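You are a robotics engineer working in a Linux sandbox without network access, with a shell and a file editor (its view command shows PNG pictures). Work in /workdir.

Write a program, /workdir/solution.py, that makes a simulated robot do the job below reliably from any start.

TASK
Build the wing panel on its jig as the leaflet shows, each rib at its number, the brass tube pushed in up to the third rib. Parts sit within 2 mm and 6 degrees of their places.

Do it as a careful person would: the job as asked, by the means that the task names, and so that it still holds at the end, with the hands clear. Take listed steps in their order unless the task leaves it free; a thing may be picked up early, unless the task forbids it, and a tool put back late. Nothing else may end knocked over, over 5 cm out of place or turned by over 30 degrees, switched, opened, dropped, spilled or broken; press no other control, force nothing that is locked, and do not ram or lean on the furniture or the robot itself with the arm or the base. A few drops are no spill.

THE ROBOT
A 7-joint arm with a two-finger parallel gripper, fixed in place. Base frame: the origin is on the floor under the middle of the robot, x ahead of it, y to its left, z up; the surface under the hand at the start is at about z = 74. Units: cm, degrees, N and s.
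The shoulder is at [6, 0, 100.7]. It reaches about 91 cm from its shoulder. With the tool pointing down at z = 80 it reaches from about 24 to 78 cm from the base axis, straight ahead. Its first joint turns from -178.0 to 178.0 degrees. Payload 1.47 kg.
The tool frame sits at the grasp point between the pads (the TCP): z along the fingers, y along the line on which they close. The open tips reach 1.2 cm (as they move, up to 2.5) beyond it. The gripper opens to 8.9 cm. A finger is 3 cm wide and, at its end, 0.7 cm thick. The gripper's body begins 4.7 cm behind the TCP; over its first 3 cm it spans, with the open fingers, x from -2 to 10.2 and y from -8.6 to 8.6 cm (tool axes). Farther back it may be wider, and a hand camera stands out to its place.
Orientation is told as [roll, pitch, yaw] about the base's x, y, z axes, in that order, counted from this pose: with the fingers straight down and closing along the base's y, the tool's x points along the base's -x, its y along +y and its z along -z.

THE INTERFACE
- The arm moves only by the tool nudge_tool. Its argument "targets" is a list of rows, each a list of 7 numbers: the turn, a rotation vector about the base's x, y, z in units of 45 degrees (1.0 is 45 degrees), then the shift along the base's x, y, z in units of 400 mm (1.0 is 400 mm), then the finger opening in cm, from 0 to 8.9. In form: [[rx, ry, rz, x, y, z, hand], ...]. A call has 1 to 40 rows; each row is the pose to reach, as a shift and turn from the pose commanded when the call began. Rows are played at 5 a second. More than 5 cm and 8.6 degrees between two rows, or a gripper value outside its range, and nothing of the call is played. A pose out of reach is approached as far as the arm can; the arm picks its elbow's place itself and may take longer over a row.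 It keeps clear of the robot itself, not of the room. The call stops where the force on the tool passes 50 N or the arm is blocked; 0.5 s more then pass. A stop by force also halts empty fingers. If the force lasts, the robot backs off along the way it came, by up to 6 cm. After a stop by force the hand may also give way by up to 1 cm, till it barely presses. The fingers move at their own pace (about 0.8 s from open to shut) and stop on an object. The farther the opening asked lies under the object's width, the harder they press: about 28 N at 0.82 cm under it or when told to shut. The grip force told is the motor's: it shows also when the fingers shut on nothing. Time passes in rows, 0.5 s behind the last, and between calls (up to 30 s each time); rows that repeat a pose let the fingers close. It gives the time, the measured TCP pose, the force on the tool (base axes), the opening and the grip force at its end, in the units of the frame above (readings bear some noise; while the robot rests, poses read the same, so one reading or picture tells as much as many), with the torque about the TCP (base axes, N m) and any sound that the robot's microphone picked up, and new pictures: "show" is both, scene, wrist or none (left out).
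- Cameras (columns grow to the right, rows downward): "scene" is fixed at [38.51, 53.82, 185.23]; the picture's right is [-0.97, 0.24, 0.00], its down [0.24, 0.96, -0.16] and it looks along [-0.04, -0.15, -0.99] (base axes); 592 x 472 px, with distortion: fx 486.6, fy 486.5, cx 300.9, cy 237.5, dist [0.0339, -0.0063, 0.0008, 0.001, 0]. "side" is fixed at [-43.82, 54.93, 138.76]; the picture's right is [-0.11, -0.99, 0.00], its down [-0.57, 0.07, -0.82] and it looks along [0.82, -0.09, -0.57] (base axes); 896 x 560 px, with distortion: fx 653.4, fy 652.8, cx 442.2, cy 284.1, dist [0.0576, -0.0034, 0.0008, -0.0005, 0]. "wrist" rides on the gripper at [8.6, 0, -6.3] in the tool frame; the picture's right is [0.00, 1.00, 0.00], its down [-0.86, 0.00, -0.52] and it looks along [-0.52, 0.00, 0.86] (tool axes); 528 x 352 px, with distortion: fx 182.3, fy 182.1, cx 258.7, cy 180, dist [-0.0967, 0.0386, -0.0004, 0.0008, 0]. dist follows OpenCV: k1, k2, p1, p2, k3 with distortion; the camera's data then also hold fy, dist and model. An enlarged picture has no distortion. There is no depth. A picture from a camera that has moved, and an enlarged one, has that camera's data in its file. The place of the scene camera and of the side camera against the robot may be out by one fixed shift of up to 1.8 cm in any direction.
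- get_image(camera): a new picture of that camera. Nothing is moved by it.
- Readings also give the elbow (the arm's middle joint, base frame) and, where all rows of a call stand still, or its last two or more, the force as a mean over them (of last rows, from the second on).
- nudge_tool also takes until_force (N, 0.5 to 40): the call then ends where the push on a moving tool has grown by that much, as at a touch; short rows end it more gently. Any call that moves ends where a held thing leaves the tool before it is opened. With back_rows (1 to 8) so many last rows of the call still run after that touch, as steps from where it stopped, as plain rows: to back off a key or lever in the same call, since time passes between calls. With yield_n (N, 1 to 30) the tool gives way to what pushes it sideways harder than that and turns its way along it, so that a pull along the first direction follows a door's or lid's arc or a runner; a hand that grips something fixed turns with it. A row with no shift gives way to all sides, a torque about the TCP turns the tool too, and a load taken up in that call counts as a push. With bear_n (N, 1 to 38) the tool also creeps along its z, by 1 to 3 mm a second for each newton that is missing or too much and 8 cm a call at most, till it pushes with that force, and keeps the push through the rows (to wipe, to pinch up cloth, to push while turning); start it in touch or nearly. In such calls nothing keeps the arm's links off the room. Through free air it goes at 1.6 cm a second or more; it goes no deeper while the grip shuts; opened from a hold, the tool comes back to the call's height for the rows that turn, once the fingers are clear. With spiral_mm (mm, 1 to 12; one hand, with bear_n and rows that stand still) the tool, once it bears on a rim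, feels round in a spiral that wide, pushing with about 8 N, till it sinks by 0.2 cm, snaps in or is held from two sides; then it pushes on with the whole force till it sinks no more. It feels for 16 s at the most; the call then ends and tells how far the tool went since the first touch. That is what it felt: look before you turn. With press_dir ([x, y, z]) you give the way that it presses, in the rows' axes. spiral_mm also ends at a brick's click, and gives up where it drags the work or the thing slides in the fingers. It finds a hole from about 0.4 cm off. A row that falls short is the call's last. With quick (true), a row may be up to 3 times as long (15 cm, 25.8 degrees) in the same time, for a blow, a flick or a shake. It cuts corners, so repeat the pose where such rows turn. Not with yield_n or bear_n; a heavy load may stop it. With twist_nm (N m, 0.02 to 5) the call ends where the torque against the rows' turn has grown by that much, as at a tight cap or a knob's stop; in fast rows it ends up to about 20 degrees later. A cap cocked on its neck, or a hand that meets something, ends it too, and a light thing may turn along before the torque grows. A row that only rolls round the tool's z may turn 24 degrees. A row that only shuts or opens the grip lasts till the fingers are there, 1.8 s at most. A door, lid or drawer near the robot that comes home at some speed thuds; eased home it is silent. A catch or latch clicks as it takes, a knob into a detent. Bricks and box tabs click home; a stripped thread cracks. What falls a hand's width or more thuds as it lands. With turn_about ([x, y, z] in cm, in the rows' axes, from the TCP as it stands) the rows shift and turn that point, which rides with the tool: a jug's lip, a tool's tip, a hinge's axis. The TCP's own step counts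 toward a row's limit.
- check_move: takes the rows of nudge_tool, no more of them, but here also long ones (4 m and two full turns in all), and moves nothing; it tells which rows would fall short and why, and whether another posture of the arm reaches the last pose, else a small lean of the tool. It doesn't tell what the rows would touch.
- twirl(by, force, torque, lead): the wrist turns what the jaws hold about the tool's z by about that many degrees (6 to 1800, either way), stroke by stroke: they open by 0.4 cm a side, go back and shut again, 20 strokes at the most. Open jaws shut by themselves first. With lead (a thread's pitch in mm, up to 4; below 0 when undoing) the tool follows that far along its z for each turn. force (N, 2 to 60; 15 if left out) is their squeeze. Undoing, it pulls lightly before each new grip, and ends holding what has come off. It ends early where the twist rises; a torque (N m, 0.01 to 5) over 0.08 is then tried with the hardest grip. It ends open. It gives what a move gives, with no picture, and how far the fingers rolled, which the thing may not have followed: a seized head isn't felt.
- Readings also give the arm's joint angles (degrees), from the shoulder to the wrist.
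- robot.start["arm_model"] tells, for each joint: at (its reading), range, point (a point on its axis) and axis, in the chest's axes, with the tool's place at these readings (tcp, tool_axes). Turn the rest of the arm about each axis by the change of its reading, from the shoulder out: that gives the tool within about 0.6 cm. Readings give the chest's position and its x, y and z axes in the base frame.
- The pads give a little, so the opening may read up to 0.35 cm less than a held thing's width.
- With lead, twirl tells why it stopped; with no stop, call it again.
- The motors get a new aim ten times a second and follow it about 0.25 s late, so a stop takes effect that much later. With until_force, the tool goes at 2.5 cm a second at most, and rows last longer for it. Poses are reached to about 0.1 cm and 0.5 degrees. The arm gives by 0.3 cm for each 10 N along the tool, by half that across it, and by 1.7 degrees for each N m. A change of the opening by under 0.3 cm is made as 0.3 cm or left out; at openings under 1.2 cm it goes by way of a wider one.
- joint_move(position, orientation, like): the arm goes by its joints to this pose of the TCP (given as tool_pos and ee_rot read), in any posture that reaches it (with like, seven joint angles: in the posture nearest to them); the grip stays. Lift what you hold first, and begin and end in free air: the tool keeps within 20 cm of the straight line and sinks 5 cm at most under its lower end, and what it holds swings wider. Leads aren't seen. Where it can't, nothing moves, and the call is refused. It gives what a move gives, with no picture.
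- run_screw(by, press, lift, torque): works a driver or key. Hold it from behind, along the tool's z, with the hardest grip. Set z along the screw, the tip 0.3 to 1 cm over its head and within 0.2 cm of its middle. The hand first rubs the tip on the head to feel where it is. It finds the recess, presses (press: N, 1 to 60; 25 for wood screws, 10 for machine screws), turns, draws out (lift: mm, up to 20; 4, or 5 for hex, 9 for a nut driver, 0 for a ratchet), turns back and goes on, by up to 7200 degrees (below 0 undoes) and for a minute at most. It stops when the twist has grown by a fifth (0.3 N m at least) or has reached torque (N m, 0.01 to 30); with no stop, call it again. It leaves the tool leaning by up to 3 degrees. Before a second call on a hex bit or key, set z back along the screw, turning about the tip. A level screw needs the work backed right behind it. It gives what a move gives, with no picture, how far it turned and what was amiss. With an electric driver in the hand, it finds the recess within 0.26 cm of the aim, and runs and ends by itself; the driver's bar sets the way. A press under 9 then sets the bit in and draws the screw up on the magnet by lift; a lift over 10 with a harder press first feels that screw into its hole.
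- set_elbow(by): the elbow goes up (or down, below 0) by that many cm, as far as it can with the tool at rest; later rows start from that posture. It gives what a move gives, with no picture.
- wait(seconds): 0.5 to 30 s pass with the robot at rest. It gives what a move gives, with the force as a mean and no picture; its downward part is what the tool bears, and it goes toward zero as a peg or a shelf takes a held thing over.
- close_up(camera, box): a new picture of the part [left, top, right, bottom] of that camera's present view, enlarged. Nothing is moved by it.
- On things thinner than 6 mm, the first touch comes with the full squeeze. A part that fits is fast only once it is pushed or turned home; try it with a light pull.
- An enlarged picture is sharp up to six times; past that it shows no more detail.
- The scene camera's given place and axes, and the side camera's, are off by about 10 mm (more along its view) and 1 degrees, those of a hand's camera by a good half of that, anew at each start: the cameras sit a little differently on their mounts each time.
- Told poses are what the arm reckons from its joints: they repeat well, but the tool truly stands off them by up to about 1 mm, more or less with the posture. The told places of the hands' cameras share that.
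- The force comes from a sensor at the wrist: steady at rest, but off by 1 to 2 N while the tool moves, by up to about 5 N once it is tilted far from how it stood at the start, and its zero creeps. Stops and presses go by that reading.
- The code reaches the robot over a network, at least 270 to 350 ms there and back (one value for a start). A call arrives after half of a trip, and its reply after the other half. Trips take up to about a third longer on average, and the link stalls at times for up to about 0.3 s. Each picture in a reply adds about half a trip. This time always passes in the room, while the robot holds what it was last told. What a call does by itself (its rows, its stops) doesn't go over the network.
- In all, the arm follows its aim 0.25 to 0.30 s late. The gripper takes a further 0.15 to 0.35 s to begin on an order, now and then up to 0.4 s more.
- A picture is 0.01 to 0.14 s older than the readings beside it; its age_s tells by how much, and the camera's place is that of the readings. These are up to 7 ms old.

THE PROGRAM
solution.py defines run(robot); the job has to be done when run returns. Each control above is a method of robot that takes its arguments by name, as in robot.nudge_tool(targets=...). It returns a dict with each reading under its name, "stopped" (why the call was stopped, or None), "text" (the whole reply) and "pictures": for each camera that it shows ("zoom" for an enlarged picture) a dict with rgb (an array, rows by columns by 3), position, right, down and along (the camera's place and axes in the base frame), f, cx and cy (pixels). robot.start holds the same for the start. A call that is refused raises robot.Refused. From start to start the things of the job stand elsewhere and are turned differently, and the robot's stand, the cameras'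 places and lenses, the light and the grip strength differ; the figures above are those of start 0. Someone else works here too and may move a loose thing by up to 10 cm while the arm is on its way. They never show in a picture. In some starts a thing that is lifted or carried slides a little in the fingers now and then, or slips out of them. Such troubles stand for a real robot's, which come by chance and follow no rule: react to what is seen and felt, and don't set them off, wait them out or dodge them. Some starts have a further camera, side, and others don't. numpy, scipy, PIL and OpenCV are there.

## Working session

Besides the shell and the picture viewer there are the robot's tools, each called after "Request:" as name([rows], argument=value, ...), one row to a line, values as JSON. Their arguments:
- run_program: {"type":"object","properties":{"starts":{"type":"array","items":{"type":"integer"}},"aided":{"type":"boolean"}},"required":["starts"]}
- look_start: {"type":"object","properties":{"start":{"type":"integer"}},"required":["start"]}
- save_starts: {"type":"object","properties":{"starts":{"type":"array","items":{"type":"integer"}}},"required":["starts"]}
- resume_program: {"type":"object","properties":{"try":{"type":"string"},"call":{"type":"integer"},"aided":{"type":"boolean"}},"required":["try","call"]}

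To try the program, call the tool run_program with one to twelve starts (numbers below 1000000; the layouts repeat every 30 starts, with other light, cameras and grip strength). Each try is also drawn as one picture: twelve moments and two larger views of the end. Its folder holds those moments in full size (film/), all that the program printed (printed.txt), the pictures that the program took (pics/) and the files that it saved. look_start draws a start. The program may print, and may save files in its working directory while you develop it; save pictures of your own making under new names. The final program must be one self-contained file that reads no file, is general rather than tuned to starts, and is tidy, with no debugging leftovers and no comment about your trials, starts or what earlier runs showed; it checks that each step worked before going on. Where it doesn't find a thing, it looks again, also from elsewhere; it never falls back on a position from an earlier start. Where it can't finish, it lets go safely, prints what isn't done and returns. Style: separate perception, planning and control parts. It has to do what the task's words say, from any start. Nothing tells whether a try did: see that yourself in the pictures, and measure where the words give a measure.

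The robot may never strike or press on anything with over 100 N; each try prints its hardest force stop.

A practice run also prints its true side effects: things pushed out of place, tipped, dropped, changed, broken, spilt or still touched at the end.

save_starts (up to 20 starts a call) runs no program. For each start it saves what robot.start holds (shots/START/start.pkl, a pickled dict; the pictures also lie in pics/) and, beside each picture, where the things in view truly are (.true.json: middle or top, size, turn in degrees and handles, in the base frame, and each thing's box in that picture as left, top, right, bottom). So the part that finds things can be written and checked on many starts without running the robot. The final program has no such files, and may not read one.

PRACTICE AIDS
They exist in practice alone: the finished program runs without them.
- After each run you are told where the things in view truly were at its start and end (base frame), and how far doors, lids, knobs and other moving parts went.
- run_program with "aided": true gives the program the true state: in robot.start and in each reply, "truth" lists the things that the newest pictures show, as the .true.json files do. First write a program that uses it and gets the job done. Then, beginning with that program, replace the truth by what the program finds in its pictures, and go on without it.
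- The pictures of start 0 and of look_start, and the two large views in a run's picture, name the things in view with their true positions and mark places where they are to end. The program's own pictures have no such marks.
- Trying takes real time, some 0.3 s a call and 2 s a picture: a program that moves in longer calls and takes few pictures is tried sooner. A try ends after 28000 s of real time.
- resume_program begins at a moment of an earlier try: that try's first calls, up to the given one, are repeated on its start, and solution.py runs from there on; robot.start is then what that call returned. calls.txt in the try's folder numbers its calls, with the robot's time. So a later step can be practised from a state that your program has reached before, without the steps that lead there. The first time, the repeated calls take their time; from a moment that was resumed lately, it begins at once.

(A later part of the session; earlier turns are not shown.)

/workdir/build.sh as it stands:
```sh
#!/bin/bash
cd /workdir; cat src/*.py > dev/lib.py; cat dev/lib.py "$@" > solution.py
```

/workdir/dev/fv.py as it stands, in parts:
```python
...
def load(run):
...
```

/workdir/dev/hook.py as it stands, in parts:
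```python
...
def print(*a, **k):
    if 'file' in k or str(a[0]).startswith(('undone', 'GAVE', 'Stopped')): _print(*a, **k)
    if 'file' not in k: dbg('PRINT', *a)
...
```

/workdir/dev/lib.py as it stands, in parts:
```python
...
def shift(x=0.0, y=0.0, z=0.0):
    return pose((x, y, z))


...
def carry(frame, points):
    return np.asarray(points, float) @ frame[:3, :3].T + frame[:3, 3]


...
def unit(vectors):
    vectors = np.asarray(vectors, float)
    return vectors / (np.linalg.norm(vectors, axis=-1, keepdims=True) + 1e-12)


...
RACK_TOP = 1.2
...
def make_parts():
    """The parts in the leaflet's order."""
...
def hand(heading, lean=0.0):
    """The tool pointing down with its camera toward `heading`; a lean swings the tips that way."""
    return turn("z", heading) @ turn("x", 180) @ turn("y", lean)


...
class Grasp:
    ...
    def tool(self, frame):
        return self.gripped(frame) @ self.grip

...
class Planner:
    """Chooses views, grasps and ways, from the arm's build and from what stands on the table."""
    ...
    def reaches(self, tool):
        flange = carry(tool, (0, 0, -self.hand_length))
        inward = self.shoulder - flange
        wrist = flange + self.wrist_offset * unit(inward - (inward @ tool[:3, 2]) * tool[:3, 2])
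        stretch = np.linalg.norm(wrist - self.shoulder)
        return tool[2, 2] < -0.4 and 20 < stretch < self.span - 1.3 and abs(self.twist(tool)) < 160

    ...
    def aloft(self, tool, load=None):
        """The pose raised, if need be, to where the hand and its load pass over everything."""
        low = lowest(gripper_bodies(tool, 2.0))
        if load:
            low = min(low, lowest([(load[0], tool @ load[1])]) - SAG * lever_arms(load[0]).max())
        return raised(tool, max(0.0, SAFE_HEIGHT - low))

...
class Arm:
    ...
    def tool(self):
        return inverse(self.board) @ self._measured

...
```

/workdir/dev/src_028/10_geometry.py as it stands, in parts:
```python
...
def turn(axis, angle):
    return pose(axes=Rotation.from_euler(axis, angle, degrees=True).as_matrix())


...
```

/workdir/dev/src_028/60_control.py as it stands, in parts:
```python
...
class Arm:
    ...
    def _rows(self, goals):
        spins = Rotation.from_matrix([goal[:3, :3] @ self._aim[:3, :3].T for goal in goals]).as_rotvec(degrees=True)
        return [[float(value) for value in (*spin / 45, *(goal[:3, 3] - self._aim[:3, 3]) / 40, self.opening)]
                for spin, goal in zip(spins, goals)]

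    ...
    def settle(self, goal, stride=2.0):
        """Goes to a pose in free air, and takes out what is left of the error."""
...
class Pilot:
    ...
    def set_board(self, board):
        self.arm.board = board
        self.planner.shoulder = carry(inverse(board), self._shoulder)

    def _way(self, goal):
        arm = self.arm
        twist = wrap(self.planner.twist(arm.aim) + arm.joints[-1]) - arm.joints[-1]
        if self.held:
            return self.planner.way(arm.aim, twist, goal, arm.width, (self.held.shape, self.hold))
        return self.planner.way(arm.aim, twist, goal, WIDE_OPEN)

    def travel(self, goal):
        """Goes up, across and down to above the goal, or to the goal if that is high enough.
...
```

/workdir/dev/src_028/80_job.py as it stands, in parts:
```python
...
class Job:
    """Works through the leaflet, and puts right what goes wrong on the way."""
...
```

View /workdir/v/m.png

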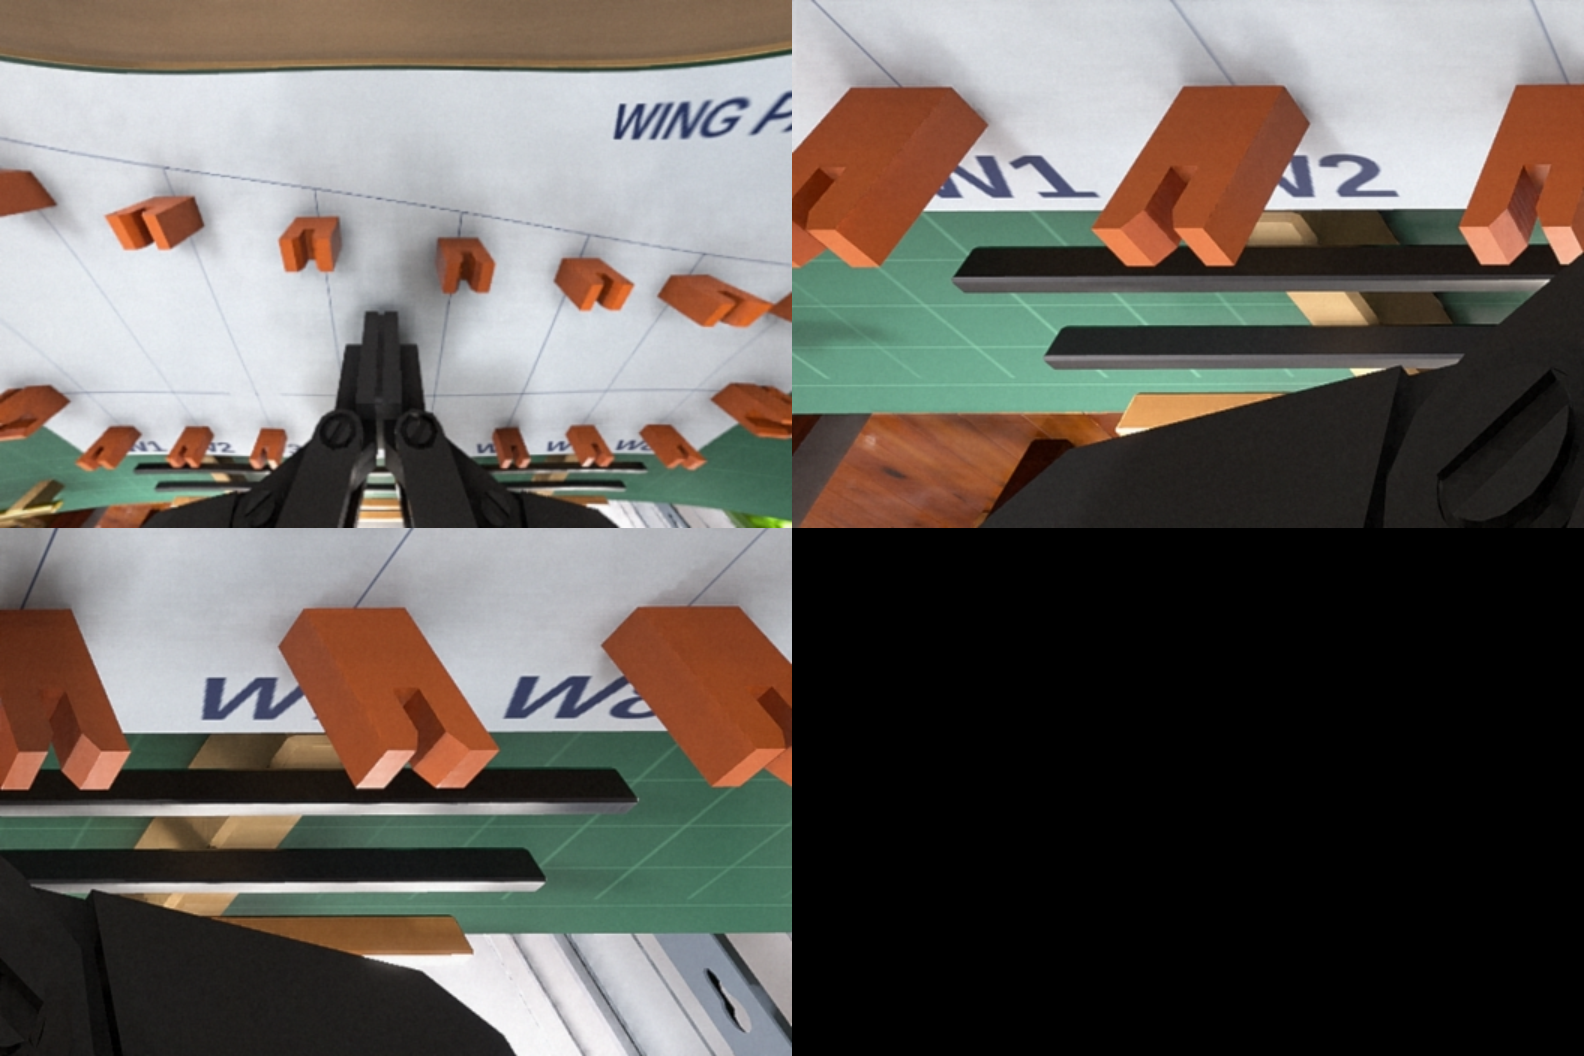

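```bash
cd /workdir; cat > dev/x1.py <<'E'
import sys; sys.path.insert(0,'/workdir/dev')
from lib import *
import pickle,time
np.set_printoptions(precision=1,suppress=True)
d=pickle.load(open('/workdir/runs/025_start11/cp_cal.pkl','rb'))
for sh in ((6,-37),(1,-37),(0,-35),(10,-37),(16,-37),(10.2,-43.7)):
    parts=make_parts(); pl=Planner(d['start']['arm_model'],parts); pl.shoulder=np.r_[sh,25.25]
    print(sh,pl.span,pl.hand_length,pl.wrist_offset)
    for lean in (20,15,30,42,0,-10,-20):
        o=[]
        for dist in (21,25):
            axes=hand(90,lean); tool=pl.aloft(shift(*(np.array((0,-11,RACK_TOP))-carry(axes@d['mount'],(0,0,dist))))@axes)
            flange = carry(tool, (0, 0, -pl.hand_length)); inward = pl.shoulder - flange
            wrist = flange + pl.wrist_offset * unit(inward - (inward @ tool[:3, 2]) * tool[:3, 2])
            o+= [tool[:3,3],round(np.linalg.norm(wrist-pl.shoulder),1),pl.reaches(tool)]
        print('  ',lean,*o)
E
python3 dev/x1.py; for f in runs/02[5-7]_start*/debug.txt; do grep -h -o "shoulder \[.*\]" $f | head -1; done | sort | uniq | tr '\n' ' '
```

```text
(6, -37) 64.8742003083315 24.684356 7.59963703440658
   20 [ -0.4 -13.3  12.7] 12.5 False [ -0.4 -12.6  16.7] 15.8 False
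   15 [ -0.4 -12.3  12.9] 15.4 False [ -0.4 -11.2  16.7] 18.8 False
   30 [ -0.4 -15.3  12.2] 6.7 False [ -0.4 -15.2  16.2] 10.0 False
   42 [ -0.4 -17.5  11. ] 1.2 False [ -0.4 -18.2  15. ] 4.9 False
   0 [-0.4 -9.2 12.8] 24.2 True [-0.4 -7.2 16.3] 27.8 True
   -10 [-0.4 -7.2 12.4] 30.0 True [-0.4 -4.6 15.4] 33.6 True
   -20 [-0.4 -5.4 11.5] 35.5 True [-0.4 -2.3 14.1] 39.3 True
(1, -37) 64.8742003083315 24.684356 7.59963703440658
   20 [ -0.4 -13.3  12.7] 11.5 False [ -0.4 -12.6  16.7] 15.0 False
   15 [ -0.4 -12.3  12.9] 14.6 False [ -0.4 -11.2  16.7] 18.0 False
   30 [ -0.4 -15.3  12.2] 5.4 False [ -0.4 -15.2  16.2] 9.0 False
   42 [ -0.4 -17.5  11. ] 2.6 False [ -0.4 -18.2  15. ] 4.5 False
   0 [-0.4 -9.2 12.8] 23.6 True [-0.4 -7.2 16.3] 27.2 True
   -10 [-0.4 -7.2 12.4] 29.5 True [-0.4 -4.6 15.4] 33.2 True
   -20 [-0.4 -5.4 11.5] 35.1 True [-0.4 -2.3 14.1] 38.9 True
(0, -35) 64.8742003083315 24.684356 7.59963703440658
   20 [ -0.4 -13.3  12.7] 10.1 False [ -0.4 -12.6  16.7] 13.8 False
   15 [ -0.4 -12.3  12.9] 13.1 False [ -0.4 -11.2  16.7] 16.7 False
   30 [ -0.4 -15.3  12.2] 4.6 False [ -0.4 -15.2  16.2] 8.5 False
   42 [ -0.4 -17.5  11. ] 4.7 False [ -0.4 -18.2  15. ] 6.2 False
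   0 [-0.4 -9.2 12.8] 21.9 True [-0.4 -7.2 16.3] 25.6 True
   -10 [-0.4 -7.2 12.4] 27.7 True [-0.4 -4.6 15.4] 31.4 True
   -20 [-0.4 -5.4 11.5] 33.2 True [-0.4 -2.3 14.1] 37.0 True
(10, -37) 64.8742003083315 24.684356 7.59963703440658
   20 [ -0.4 -13.3  12.7] 14.0 False [ -0.4 -12.6  16.7] 17.1 False
   15 [ -0.4 -12.3  12.9] 16.8 False [ -0.4 -11.2  16.7] 19.9 False
   30 [ -0.4 -15.3  12.2] 8.8 False [ -0.4 -15.2  16.2] 11.7 False
   42 [ -0.4 -17.5  11. ] 4.1 False [ -0.4 -18.2  15. ] 6.7 False
   0 [-0.4 -9.2 12.8] 25.2 True [-0.4 -7.2 16.3] 28.7 True
   -10 [-0.4 -7.2 12.4] 30.8 True [-0.4 -4.6 15.4] 34.4 True
   -20 [-0.4 -5.4 11.5] 36.3 True [-0.4 -2.3 14.1] 40.0 True
(16, -37) 64.8742003083315 24.684356 7.59963703440658
   20 [ -0.4 -13.3  12.7] 17.4 False [ -0.4 -12.6  16.7] 20.1 True
   15 [ -0.4 -12.3  12.9] 19.8 False [ -0.4 -11.2  16.7] 22.6 True
   30 [ -0.4 -15.3  12.2] 13.1 False [ -0.4 -15.2  16.2] 15.3 False
   42 [ -0.4 -17.5  11. ] 9.6 False [ -0.4 -18.2  15. ] 11.2 False
   0 [-0.4 -9.2 12.8] 27.5 True [-0.4 -7.2 16.3] 30.7 True
   -10 [-0.4 -7.2 12.4] 32.8 True [-0.4 -4.6 15.4] 36.2 True
   -20 [-0.4 -5.4 11.5] 38.0 True [-0.4 -2.3 14.1] 41.6 True
(10.2, -43.7) 64.8742003083315 24.684356 7.59963703440658
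   20 [ -0.4 -13.3  12.7] 19.1 False [ -0.4 -12.6  16.7] 21.6 True
   15 [ -0.4 -12.3  12.9] 22.0 True [ -0.4 -11.2  16.7] 24.8 True
   30 [ -0.4 -15.3  12.2] 13.4 False [ -0.4 -15.2  16.2] 15.3 False
   42 [ -0.4 -17.5  11. ] 7.8 False [ -0.4 -18.2  15. ] 8.4 False
   0 [-0.4 -9.2 12.8] 31.0 True [-0.4 -7.2 16.3] 34.2 True
   -10 [-0.4 -7.2 12.4] 36.9 True [-0.4 -4.6 15.4] 40.3 True
   -20 [-0.4 -5.4 11.5] 42.5 True [-0.4 -2.3 14.1] 46.2 True
shoulder [ 10.26 -53.76  25.28] shoulder [ 10.32 -43.71  25.27] shoulder [ 10.37 -43.71  25.34] shoulder [ 15.12 -53.72  25.28] shoulder [ 15.2  -53.84  25.28] shoulder [ 15.33 -48.72  25.31] shoulder [ 15.98 -36.97  25.24] shoulder [ 15.99 -36.96  25.27] shoulder [ 20.2  -43.82  25.23] shoulder [ 20.28 -43.65  25.31] shoulder [ 20.28 -43.69  25.22] shoulder [ 20.99 -41.93  25.22] 
```

```bash
cd /workdir; python3 - <<'E'
import cv2,numpy as np,json
d='/workdir/runs/028_start23/pics/'
ns=['123_zoom','125_zoom','127_zoom','132_zoom','133_zoom','183_zoom','185_zoom','187_zoom','191_zoom','192_zoom','205_wrist','219_zoom']
ims=[]
for n in ns:
    i=cv2.resize(cv2.imread(d+n+'.png'),(528,352)); cv2.putText(i,n,(5,20),0,.7,(0,255,255),2); ims.append(i)
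cv2.imwrite('/workdir/v/m.png',np.vstack([np.hstack(ims[k:k+3]) for k in range(0,12,3)]))
E
cat runs/028_start23/pics/000_wrist.json
```

```text
{"position": [29.82, 6.29, 116.48], "right": [0.002, 1.0, -0.0002], "down": [0.8557, -0.0016, 0.5175], "along": [0.5175, -0.0011, -0.8557], "f": 182.3, "cx": 258.7, "cy": 180.0, "fy": 182.1, "dist": [-0.0967, 0.0386, -0.0004, 0.0008, 0], "model": "radial", "age_s": 0.047}
```

View /workdir/v/m.png

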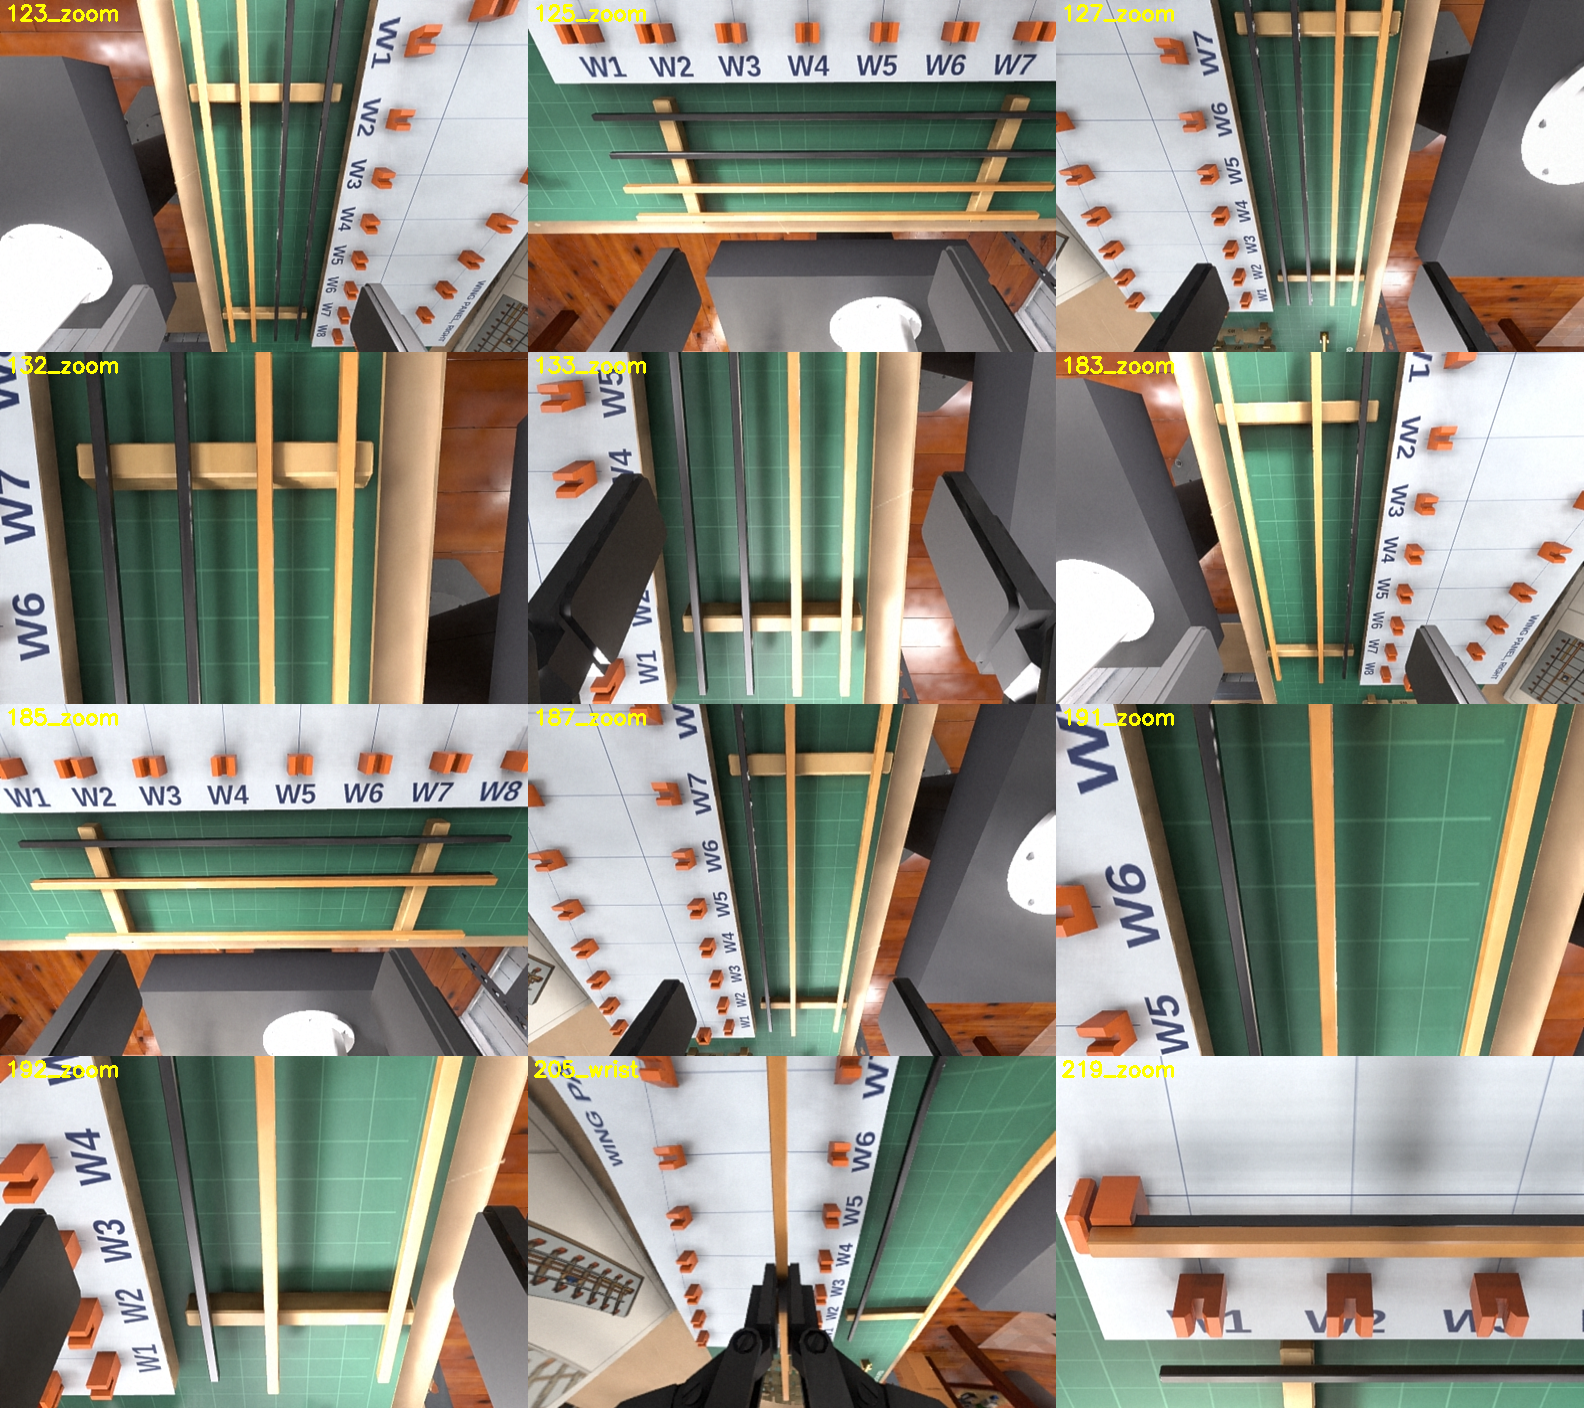

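```bash
cd /workdir; cat > dev/endcheck.py <<'E'
"""paste 'start N' + 'truly, at the end' lines on stdin"""
import sys,re,numpy as np
np.set_printoptions(precision=2,suppress=True,linewidth=200)
for line in sys.stdin:
    if '|' not in line: continue
    tag,rest=line.split('|'); v=np.array([[float(x) for x in p.split()] for p in rest.split(';')])
    jig=v[-1][:2]; yaw=-45 if abs(v[0][0]-v[7][0])>10 else -90
    R=np.array([[np.cos(np.radians(yaw)),np.sin(np.radians(yaw))],[-np.sin(np.radians(yaw)),np.cos(np.radians(yaw))]])
    j=R@jig
    if yaw==-45: j=np.round(j*2)/2
    want=[((k-3.5)*4.5,3.3+(12.5-.75*k-4.6)/2-6.5,79.3) for k in range(8)]+[(0,-3.2,80.2),(0,-3.2,78.4),(0,-6.3,79.85),(0,1,79.35),(0,-1.1,79.05),(0,-1.1,79.6),(-12.9,-4.8,79.2)]
    e=np.c_[v[:-1,:2]@R.T-j,v[:-1,2]]-want; n=np.linalg.norm(e,axis=1)
    print(tag,'jig',j,'ribs max',np.abs(e[:8]).max(axis=0),*[f'{a}({x:+.2f},{y:+.2f})' for a,(x,y,z) in zip(('up','low','fr','re','mt','sv','tb'),e[8:])],'worst %.2f'%n.max())
E
python3 dev/endcheck.py <<'E'
22|30.8 61.5 79.3;33.7 58.1 79.3;36.6 54.7 79.3;39.6 51.2 79.3;42.5 47.8 79.3;45.4 44.3 79.3;48.3 40.9 79.3;51.2 37.4 79.3;39.2 47.6 80.2;39.1 47.6 78.4;37.0 45.4 79.8;42.1 50.6 79.3;40.6 49.1 79.0;40.6 49.1 79.6;28.8 55.7 79.1;41.4 49.9 77.1
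24|23.8 54.5 79.3;26.6 51.1 79.3;29.6 47.6 79.3;32.5 44.2 79.3;35.4 40.7 79.3;38.3 37.3 79.3;41.3 33.8 79.3;44.2 30.4 79.3;32.1 40.6 80.2;32.0 40.6 78.4;29.9 38.4 79.8;35.1 43.5 79.3;33.5 42.1 79.0;33.6 42.1 79.6;21.8 48.6 79.1;34.3 42.8 77.1
25|16.7 61.6 79.3;19.6 58.1 79.3;22.5 54.7 79.3;25.4 51.2 79.3;28.3 47.8 79.3;31.2 44.3 79.3;34.2 40.9 79.3;37.1 37.5 79.3;25.1 47.6 80.2;24.9 47.7 78.4;22.9 45.4 79.8;28.0 50.6 79.3;26.5 49.1 79.0;26.5 49.2 79.6;14.7 55.7 79.1;27.2 49.9 77.1
26|34.3 65.1 79.3;37.3 61.7 79.3;40.2 58.2 79.3;43.1 54.8 79.3;46.0 51.3 79.3;48.9 47.9 79.3;51.8 44.4 79.3;54.8 41.0 79.3;42.6 51.2 80.2;42.7 51.1 78.4;40.4 49.0 79.9;45.7 54.1 79.4;44.2 52.6 79.0;44.2 52.6 79.6;32.4 59.2 79.1;44.9 53.4 77.1
27|30.8 61.6 79.3;33.7 58.1 79.3;36.6 54.7 79.3;39.5 51.3 79.3;42.5 47.8 79.3;45.4 44.3 79.3;48.3 40.9 79.3;51.2 37.4 79.3;39.2 47.6 80.2;39.1 47.6 78.4;37.0 45.5 79.8;42.2 50.6 79.3;40.6 49.2 79.0;40.6 49.2 79.6;28.9 55.7 79.1;41.4 49.9 77.1
28|27.2 50.9 79.3;30.1 47.4 79.3;33.0 44.0 79.3;35.9 40.5 79.3;38.9 37.1 79.3;41.8 33.6 79.3;44.7 30.2 79.3;47.6 26.8 79.3;35.6 36.9 80.2;35.6 36.9 78.4;33.3 34.8 79.8;38.5 39.9 79.3;37.0 38.4 79.0;37.0 38.4 79.6;25.3 45.0 79.1;37.8 39.2 77.1
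29|16.6 61.6 79.3;19.6 58.1 79.3;22.5 54.7 79.3;25.4 51.3 79.3;28.3 47.8 79.3;31.2 44.4 79.3;34.1 40.9 79.3;37.0 37.5 79.3;25.0 47.7 80.2;24.9 47.7 78.4;22.8 45.5 79.8;27.9 50.6 79.3;26.5 49.1 79.0;26.5 49.1 79.6;14.7 55.7 79.1;27.2 49.9 77.1
125|16.6 61.5 79.3;19.5 58.0 79.3;22.4 54.6 79.3;25.3 51.1 79.3;28.3 47.7 79.3;31.2 44.3 79.3;34.1 40.8 79.3;37.0 37.4 79.3;25.0 47.5 80.2;25.0 47.5 78.4;22.8 45.3 79.8;27.9 50.5 79.3;26.4 49.0 79.0;26.4 48.9 79.6;14.6 55.5 79.1;27.2 49.9 77.1
127|27.3 58.0 79.3;30.2 54.6 79.3;33.1 51.1 79.3;36.0 47.7 79.3;39.0 44.2 79.3;41.8 40.8 79.3;44.8 37.3 79.3;47.7 33.9 79.3;35.6 44.2 80.2;35.6 44.1 78.4;33.4 41.9 79.8;38.6 47.1 79.3;37.1 45.5 79.0;37.1 45.6 79.6;25.3 52.1 79.1;37.8 46.3 77.1
E
cat dev/full.py; sed -n 120,160p dev/hook.py; python3 -c "
import pickle,numpy as np
d=pickle.load(open('/workdir/runs/025_start11/cp_cal.pkl','rb'))['start']['arm_model']
for k,v in d.items(): print(k,np.round(v,1).tolist() if not isinstance(v,str) else v)"
```

```text
22 jig [-6.  64.5] ribs max [0.05 0.1  0.  ] up(+0.06,+0.08) low(-0.01,+0.01) fr(+0.06,+0.07) re(-0.01,+0.05) mt(-0.01,+0.03) sv(-0.01,+0.03) tb(-0.12,+0.05) worst 0.17
24 jig [-6.  54.5] ribs max [0.07 0.13 0.  ] up(-0.01,+0.11) low(-0.08,+0.04) fr(-0.01,+0.10) re(+0.06,+0.08) mt(-0.08,+0.06) sv(-0.01,+0.13) tb(-0.05,+0.08) worst 0.14
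25 jig [-16.   54.5] ribs max [0.04 0.13 0.  ] up(+0.09,+0.11) low(-0.12,+0.04) fr(+0.09,+0.10) re(+0.02,+0.08) mt(+0.02,+0.06) sv(-0.05,+0.13) tb(-0.09,+0.08) worst 0.16
26 jig [-6.  69.5] ribs max [0.04 0.13 0.  ] up(-0.08,+0.03) low(+0.06,+0.03) fr(-0.08,+0.02) re(+0.06,+0.07) mt(+0.06,+0.05) sv(+0.06,+0.05) tb(-0.05,+0.07) worst 0.13
27 jig [-6.  64.5] ribs max [0.09 0.1  0.  ] up(+0.06,+0.08) low(-0.01,+0.01) fr(-0.01,+0.14) re(+0.06,+0.12) mt(-0.08,+0.10) sv(-0.08,+0.10) tb(-0.05,+0.12) worst 0.17
28 jig [-1.  54.5] ribs max [0.05 0.1  0.  ] up(+0.08,-0.03) low(+0.08,-0.03) fr(-0.06,-0.05) re(+0.01,-0.06) mt(+0.01,-0.08) sv(+0.01,-0.08) tb(-0.03,+0.01) worst 0.10
29 jig [-16.   54.5] ribs max [0.1  0.11 0.  ] up(-0.05,+0.11) low(-0.12,+0.04) fr(-0.05,+0.10) re(-0.05,+0.01) mt(+0.02,+0.06) sv(+0.02,+0.06) tb(-0.09,+0.08) worst 0.16
125 jig [-16.   54.5] ribs max [0.03 0.1  0.  ] up(+0.09,-0.03) low(+0.09,-0.03) fr(+0.09,-0.05) re(+0.02,-0.06) mt(+0.02,-0.08) sv(+0.09,-0.15) tb(-0.02,-0.13) worst 0.18
127 jig [-6.  59.5] ribs max [0.07 0.09 0.  ] up(-0.08,+0.13) low(-0.01,+0.06) fr(-0.01,+0.05) re(-0.01,+0.10) mt(+0.06,+0.01) sv(-0.01,+0.08) tb(-0.05,+0.03) worst 0.15
def run(robot):
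    job = make_job(robot)
    guarded(job, lambda: (job.build(), job.withdraw()))
def guarded(job, f):
    try: f()
    except Trouble as t: print('Stopped', t)
    except Exception:
        import traceback; dbg(traceback.format_exc()); _print('CRASH', traceback.format_exc()[-100:])
    finally: checkpoint(job, 'end')
    print('undone:', [x.name for x in job.parts if not x.done][:4])
_ho0 = hole_offset
def hole_offset(*a):
    r = _ho0(*a); dbg('  HOLE', r); return r
_bu0 = Fitter.butt
def _butt(s, t):
    r = _bu0(s, t); dbg('  BUTT', round(r, 3)); return r
Fitter.butt = _butt
_sl0 = Fitter.is_slotted
def _slotted(s, g):
    r = _sl0(s, g); dbg('  SLOTTED', r); return r
Fitter.is_slotted = _slotted
at [-36.6, -12.3, -2.4, 110.2, -0.6, 82.1, 141.1]
range [[-175.0, 175.0], [-116.0, 118.0], [-175.0, 175.0], [-3.0, 181.0], [-175.0, 175.0], [-95.0, 178.0], [-175.0, 175.0]]
point [[6.0, 0.0, 0.0], [6.0, 0.0, 0.0], [1.0, 3.7, 28.6], [5.0, 0.5, 29.7], [32.2, -21.5, 32.7], [32.2, -21.5, 32.7], [38.1, -26.3, 23.0]]
axis [[0.0, 0.0, 1.0], [0.6, 0.8, 0.0], [-0.2, 0.1, 1.0], [0.6, 0.8, 0.0], [0.8, -0.6, -0.1], [0.6, 0.8, -0.0], [-0.0, -0.0, -1.0]]Traceback (most recent call last):
  File "<string>", line 4, in <module>
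    for k,v in d.items(): print(k,np.round(v,1).tolist() if not isinstance(v,str) else v)
                                  ~~~~~~~~^^^^^
    return _wrapfunc(a, 'round', decimals=decimals, out=out)
    return _wrapit(obj, method, *args, **kwds)
    result = getattr(arr, method)(*args, **kwds)
numpy._core._exceptions._UFuncOutputCastingError: Cannot cast ufunc 'multiply' output from dtype('float64') to dtype('bool') with casting rule 'same_kind'
```

```bash
cd /workdir; cat > dev/x2.py <<'E'
def run(robot):
    job = Job(robot); p = job.pilot; pl = p.planner; arm = p.arm
    p.set_board(shift(43, 6, 75.5) @ turn('z', -90))
    p.travel(shift(0, -5, 15) @ hand(90))
    def stretch(tool):
        flange = carry(tool, (0, 0, -pl.hand_length)); inward = pl.shoulder - flange
        wrist = flange + pl.wrist_offset * unit(inward - (inward @ tool[:3, 2]) * tool[:3, 2])
        return np.linalg.norm(wrist - pl.shoulder)
    with open('out.txt', 'w') as f:
        for heading, lean, z in ((180, 0, 3.2), (0, 0, 3.2), (90, 0, 12), (90, 20, 12), (180, 0, 10), (180, 0, 20), (45, 0, 14), (180, 25, 3.2), (0, 25, 3.2)):
            out = []
            for y in np.arange(-6, -22.1, -2):
                tool = shift(4, y, z) @ hand(heading, lean)
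                r = robot.check_move(targets=arm._rows([arm.board @ q for q in [*p._way(tool), tool]]))
                bad = 'would fall short' in r['text']
                out.append(f'{y:.0f}:{stretch(tool):.0f}{"X" if bad else ""}')
                if bad: out.append([l for l in r['text'].split('\n') if 'fall short' in l][0][:150]); break
            print(heading, lean, z, *out, file=f)
        for heading in (180, 0):
            for y in (-12.2, -15.3):
                p.travel(shift(4, y, 3.2) @ hand(heading)); arm.settle(shift(4, y, 6) @ hand(heading)); print(heading, y, arm.tool[:3, 3].round(2), arm.joints, file=f)
E
./build.sh dev/x2.py
```

```text
(no output)
```

Request:
run_program(starts=[23], aided=true)

```text
start 23: the program ran to its end; ended at 69 s after 98 calls; force stops 0; side effects: none; picture: runs/029_start23/film.png
truly, at the start (base frame, cm): panel rib middle [48.9, -24.7, 77.3], turned -90.0 degrees; panel rib middle [48.6, 36.7, 77.3], turned -90.0 degrees; panel rib middle [48.2, 47.1, 77.3], turned -90.0 degrees; panel rib middle [47.8, -35.1, 77.3], turned -90.0 degrees; panel rib middle [47.5, 31.5, 77.3], turned -90.0 degrees; panel rib middle [47.1, -29.9, 77.3], turned -90.0 degrees; panel rib middle [46.7, 41.9, 77.3], turned -90.0 degrees; panel rib middle [46.3, -19.5, 77.3], turned -90.0 degrees; spruce spar middle [27.8, 6.0, 77.0], turned -90.0 degrees; spruce spar middle [30.9, 6.0, 77.0], turned -90.0 degrees; carbon stringer middle [34.0, 6.0, 76.9], turned -90.0 degrees; carbon stringer middle [37.1, 6.0, 76.9], turned -90.0 degrees; servo mount middle [36.5, -40.3, 74.5], turned 2.0 degrees; aileron servo middle [47.9, -42.0, 74.6], turned -13.0 degrees; joiner tube middle [32.0, 38.0, 76.9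], turned -90.0 degrees; wing jig middle [49.5, 6.0, 77.1], turned -90.0 degrees
truly, at the end (base frame, cm): panel rib middle [48.9, -24.7, 77.3], turned -90.0 degrees; panel rib middle [48.6, 36.7, 77.3], turned -90.0 degrees; panel rib middle [48.2, 47.1, 77.3], turned -90.0 degrees; panel rib middle [47.8, -35.1, 77.3], turned -90.0 degrees; panel rib middle [47.5, 31.5, 77.3], turned -90.0 degrees; panel rib middle [47.1, -29.9, 77.3], turned -90.0 degrees; panel rib middle [46.7, 41.9, 77.3], turned -90.0 degrees; panel rib middle [46.3, -19.5, 77.3], turned -90.0 degrees; spruce spar middle [27.8, 6.0, 77.0], turned -90.0 degrees; spruce spar middle [30.9, 6.0, 77.0], turned -90.0 degrees; carbon stringer middle [34.0, 6.0, 76.9], turned -90.0 degrees; carbon stringer middle [37.1, 6.0, 76.9], turned -90.0 degrees; servo mount middle [36.5, -40.3, 74.5], turned 2.0 degrees; aileron servo middle [47.9, -42.0, 74.6], turned -13.0 degrees; joiner tube middle [32.0, 38.0, 76.9], turned -90.0 degrees; wing board middle [43.0, 6.0, 75.5], turned -90.0 degrees
```

```bash
cd /workdir; cat runs/029_start23/out.txt; cp dev/solution_028.py solution.py
```

```text
180 0 3.2 -6:24 -8:22 -10:20 -12:18 -14:16 -16:14 -18:12 -20:10 -22:8X would fall short: row 9 (row 9: joint 2, 4 at its end (1 is at the shoulder); short by 3.5 cm and 0.0 degrees; no clear posture reaches the last pose 
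0 0 3.2 -6:24 -8:22 -10:20 -12:18 -14:16 -16:14 -18:12 -20:10 -22:8X would fall short: row 8 (row 8: joint 2, 4 at its end (1 is at the shoulder); short by 3.5 cm and 0.0 degrees; no clear posture reaches the last pose 
90 0 12 -6:26 -8:24 -10:23 -12:21 -14:19 -16:18 -18:16 -20:15 -22:14
90 20 12 -6:17 -8:15 -10:14 -12:12 -14:11 -16:9X would fall short: row 3, 4 (row 3: joint 2, 4 at its end (1 is at the shoulder); short by 0.6 cm and 1.0 degrees; another posture of the arm reaches t
180 0 10 -6:25 -8:23 -10:22 -12:20 -14:18 -16:16 -18:15 -20:13 -22:12X would fall short: row 8, 9 (row 8: the arm would meet the robot's body; short by 0.4 cm and 2.0 degrees; another posture of the arm reaches the last p
180 0 20 -6:30 -8:29 -10:28 -12:26 -14:25 -16:24 -18:23 -20:22 -22:21
45 0 14 -6:27 -8:25 -10:24 -12:22 -14:21 -16:19 -18:18 -20:16 -22:15
180 25 3.2 -6:25 -8:23 -10:21 -12:19 -14:17 -16:15 -18:13 -20:12 -22:10X would fall short: row 8, 9 (row 8: the arm would meet the robot's body; short by 0.5 cm and 2.0 degrees; no clear posture reaches the last pose from h
0 25 3.2 -6:26 -8:24 -10:22 -12:21 -14:19 -16:17 -18:15 -20:14 -22:12
180 -12.2 [  4.07 -12.18   6.08] [44.5, -38.7, -49.3, 169.3, -40.8, 46.3, -56.9]
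180 -15.3 [  4.03 -15.31   6.02] [38.7, -47.7, -45.6, 174.9, -42.3, 51.5, -56.2]
0 -12.2 [  4.   -12.22   6.07] [7.8, -29.0, -4.1, 171.8, -3.1, 37.2, 96.5]
0 -15.3 [  4.   -15.24   6.01] [8.0, -38.2, -3.6, 177.2, -3.9, 41.3, 98.4]
```

```bash
cd /workdir; cat > dev/x3.py <<'E'
import sys,glob,json,cv2,numpy as np
ims=[]
for run,bx,by in (('028_start22',36.77,45.25),('028_start25',22.63,45.25),('028_start127',33.23,41.72),('028_start27',36.77,45.25)):
    R=np.array([[.7071,-.7071],[.7071,.7071]])
    fs=sorted(glob.glob(f'/workdir/runs/{run}/pics/*_zoom.json'),key=lambda f:int(f.split('/')[-1].split('_')[0]))
    for f in fs:
        j=json.load(open(f)); p=np.r_[R@(np.array(j['position'][:2])-(bx,by)),j['position'][2]-75.5]
        if -42<p[0]<-33 and abs(p[1]-1.7)<2.5 and p[2]<13.5:
            n=f.split('/')[-1].split('_')[0]; print(run,n,p.round(2))
            i=cv2.imread(f[:-4]+'png'); h,w=i.shape[:2]; i=cv2.resize(i[h//2-70:h//2+70,w//2-80:w//2+80],(320,280),interpolation=cv2.INTER_CUBIC); cv2.putText(i,run[9:]+':'+n,(5,20),0,.7,(0,255,255),2); ims.append(i)
while len(ims)%5: ims.append(np.zeros_like(ims[0]))
cv2.imwrite('/workdir/v/m.png',np.vstack([np.hstack(ims[k:k+5]) for k in range(0,len(ims),5)]))
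E
python3 dev/x3.py; grep -h "HOLE" runs/02[57]_start*/debug.txt | tr -s ' ' | tr '\n' ' '
```

```text
028_start22 675 [-37.67   1.84  12.08]
028_start22 742 [-37.58   1.83  12.02]
028_start22 807 [-37.65   1.64  11.85]
028_start22 810 [-37.42   1.67  11.8 ]
028_start22 813 [-37.07   1.68  11.78]
028_start25 764 [-37.63   2.02  11.94]
028_start25 843 [-37.68   2.02  12.04]
028_start25 846 [-37.39   2.12  12.02]
028_start25 849 [-37.07   2.07  12.06]
028_start127 749 [-37.79   1.77  12.01]
028_start127 816 [-37.64   1.7   11.99]
028_start127 819 [-37.42   1.68  11.99]
028_start127 822 [-37.19   1.61  11.98]
028_start27 603 [-37.63   1.87  12.01]
028_start27 606 [-37.34   1.76  12.02]
028_start27 609 [-37.     1.84  12.12]
[670] HOLE [ 1.1 -0.04 -0.04] [673] HOLE [ 0.76 0.01 -0.01] [676] HOLE [ 0.42 -0.01 -0. ] [707] HOLE [1.02 0.09 0.08] [710] HOLE [ 0.7 -0.01 0.02] [713] HOLE [0.47 0.05 0.04] [1459] HOLE [ 1.02 0.05 -0.11] [1462] HOLE [ 0.69 0.04 -0.04] [1465] HOLE [ 0.39 -0.01 -0. ] [1743] HOLE [ 0.99 -0.03 -0.05] [1746] HOLE [ 0.74 -0.02 -0.01] [1749] HOLE [ 0.41 -0. 0.02] [634] HOLE [ 1.13 -0.06 0.06] [637] HOLE [0.83 0.01 0.03] [640] HOLE [ 0.56 0.05 -0.03] [519] HOLE [1.02 0.12 0.05] [522] HOLE [ 0.76 -0.02 -0.02] [525] HOLE [ 0.52 -0.01 -0.01] [511] HOLE None [576] HOLE [ 1.07 0.02 -0.05] [579] HOLE [ 0.81 0.01 -0.02] [582] HOLE [ 0.38 0.02 -0.02] [820] HOLE [ 0.94 -0.04 0.11] [823] HOLE [0.72 0.02 0.03] [826] HOLE [ 0.38 -0. 0.02] [752] HOLE [ 1.1 -0.05 0.03] [755] HOLE [0.75 0. 0.04] [758] HOLE [ 0.5 -0. 0.05] [833] HOLE [1.11 0. 0.01] [836] HOLE [ 0.82 -0.06 -0.06] [839] HOLE [ 0.52 0.03 -0.03] [524] HOLE [ 1.16 -0.1 0.04] [527] HOLE [0.84 0.01 0.06] [530] HOLE [ 0.49 -0.02 0. ] [683] HOLE None [867] HOLE [1.11 0.08 0.01] [870] HOLE [ 0.82 -0.05 0.04] [873] HOLE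 [ 0.56 0.01 -0.04] [903] HOLE [ 1.12 -0.06 -0.02] [906] HOLE [0.83 0.03 0. ] [909] HOLE [ 0.56 -0.05 0. ] 
```

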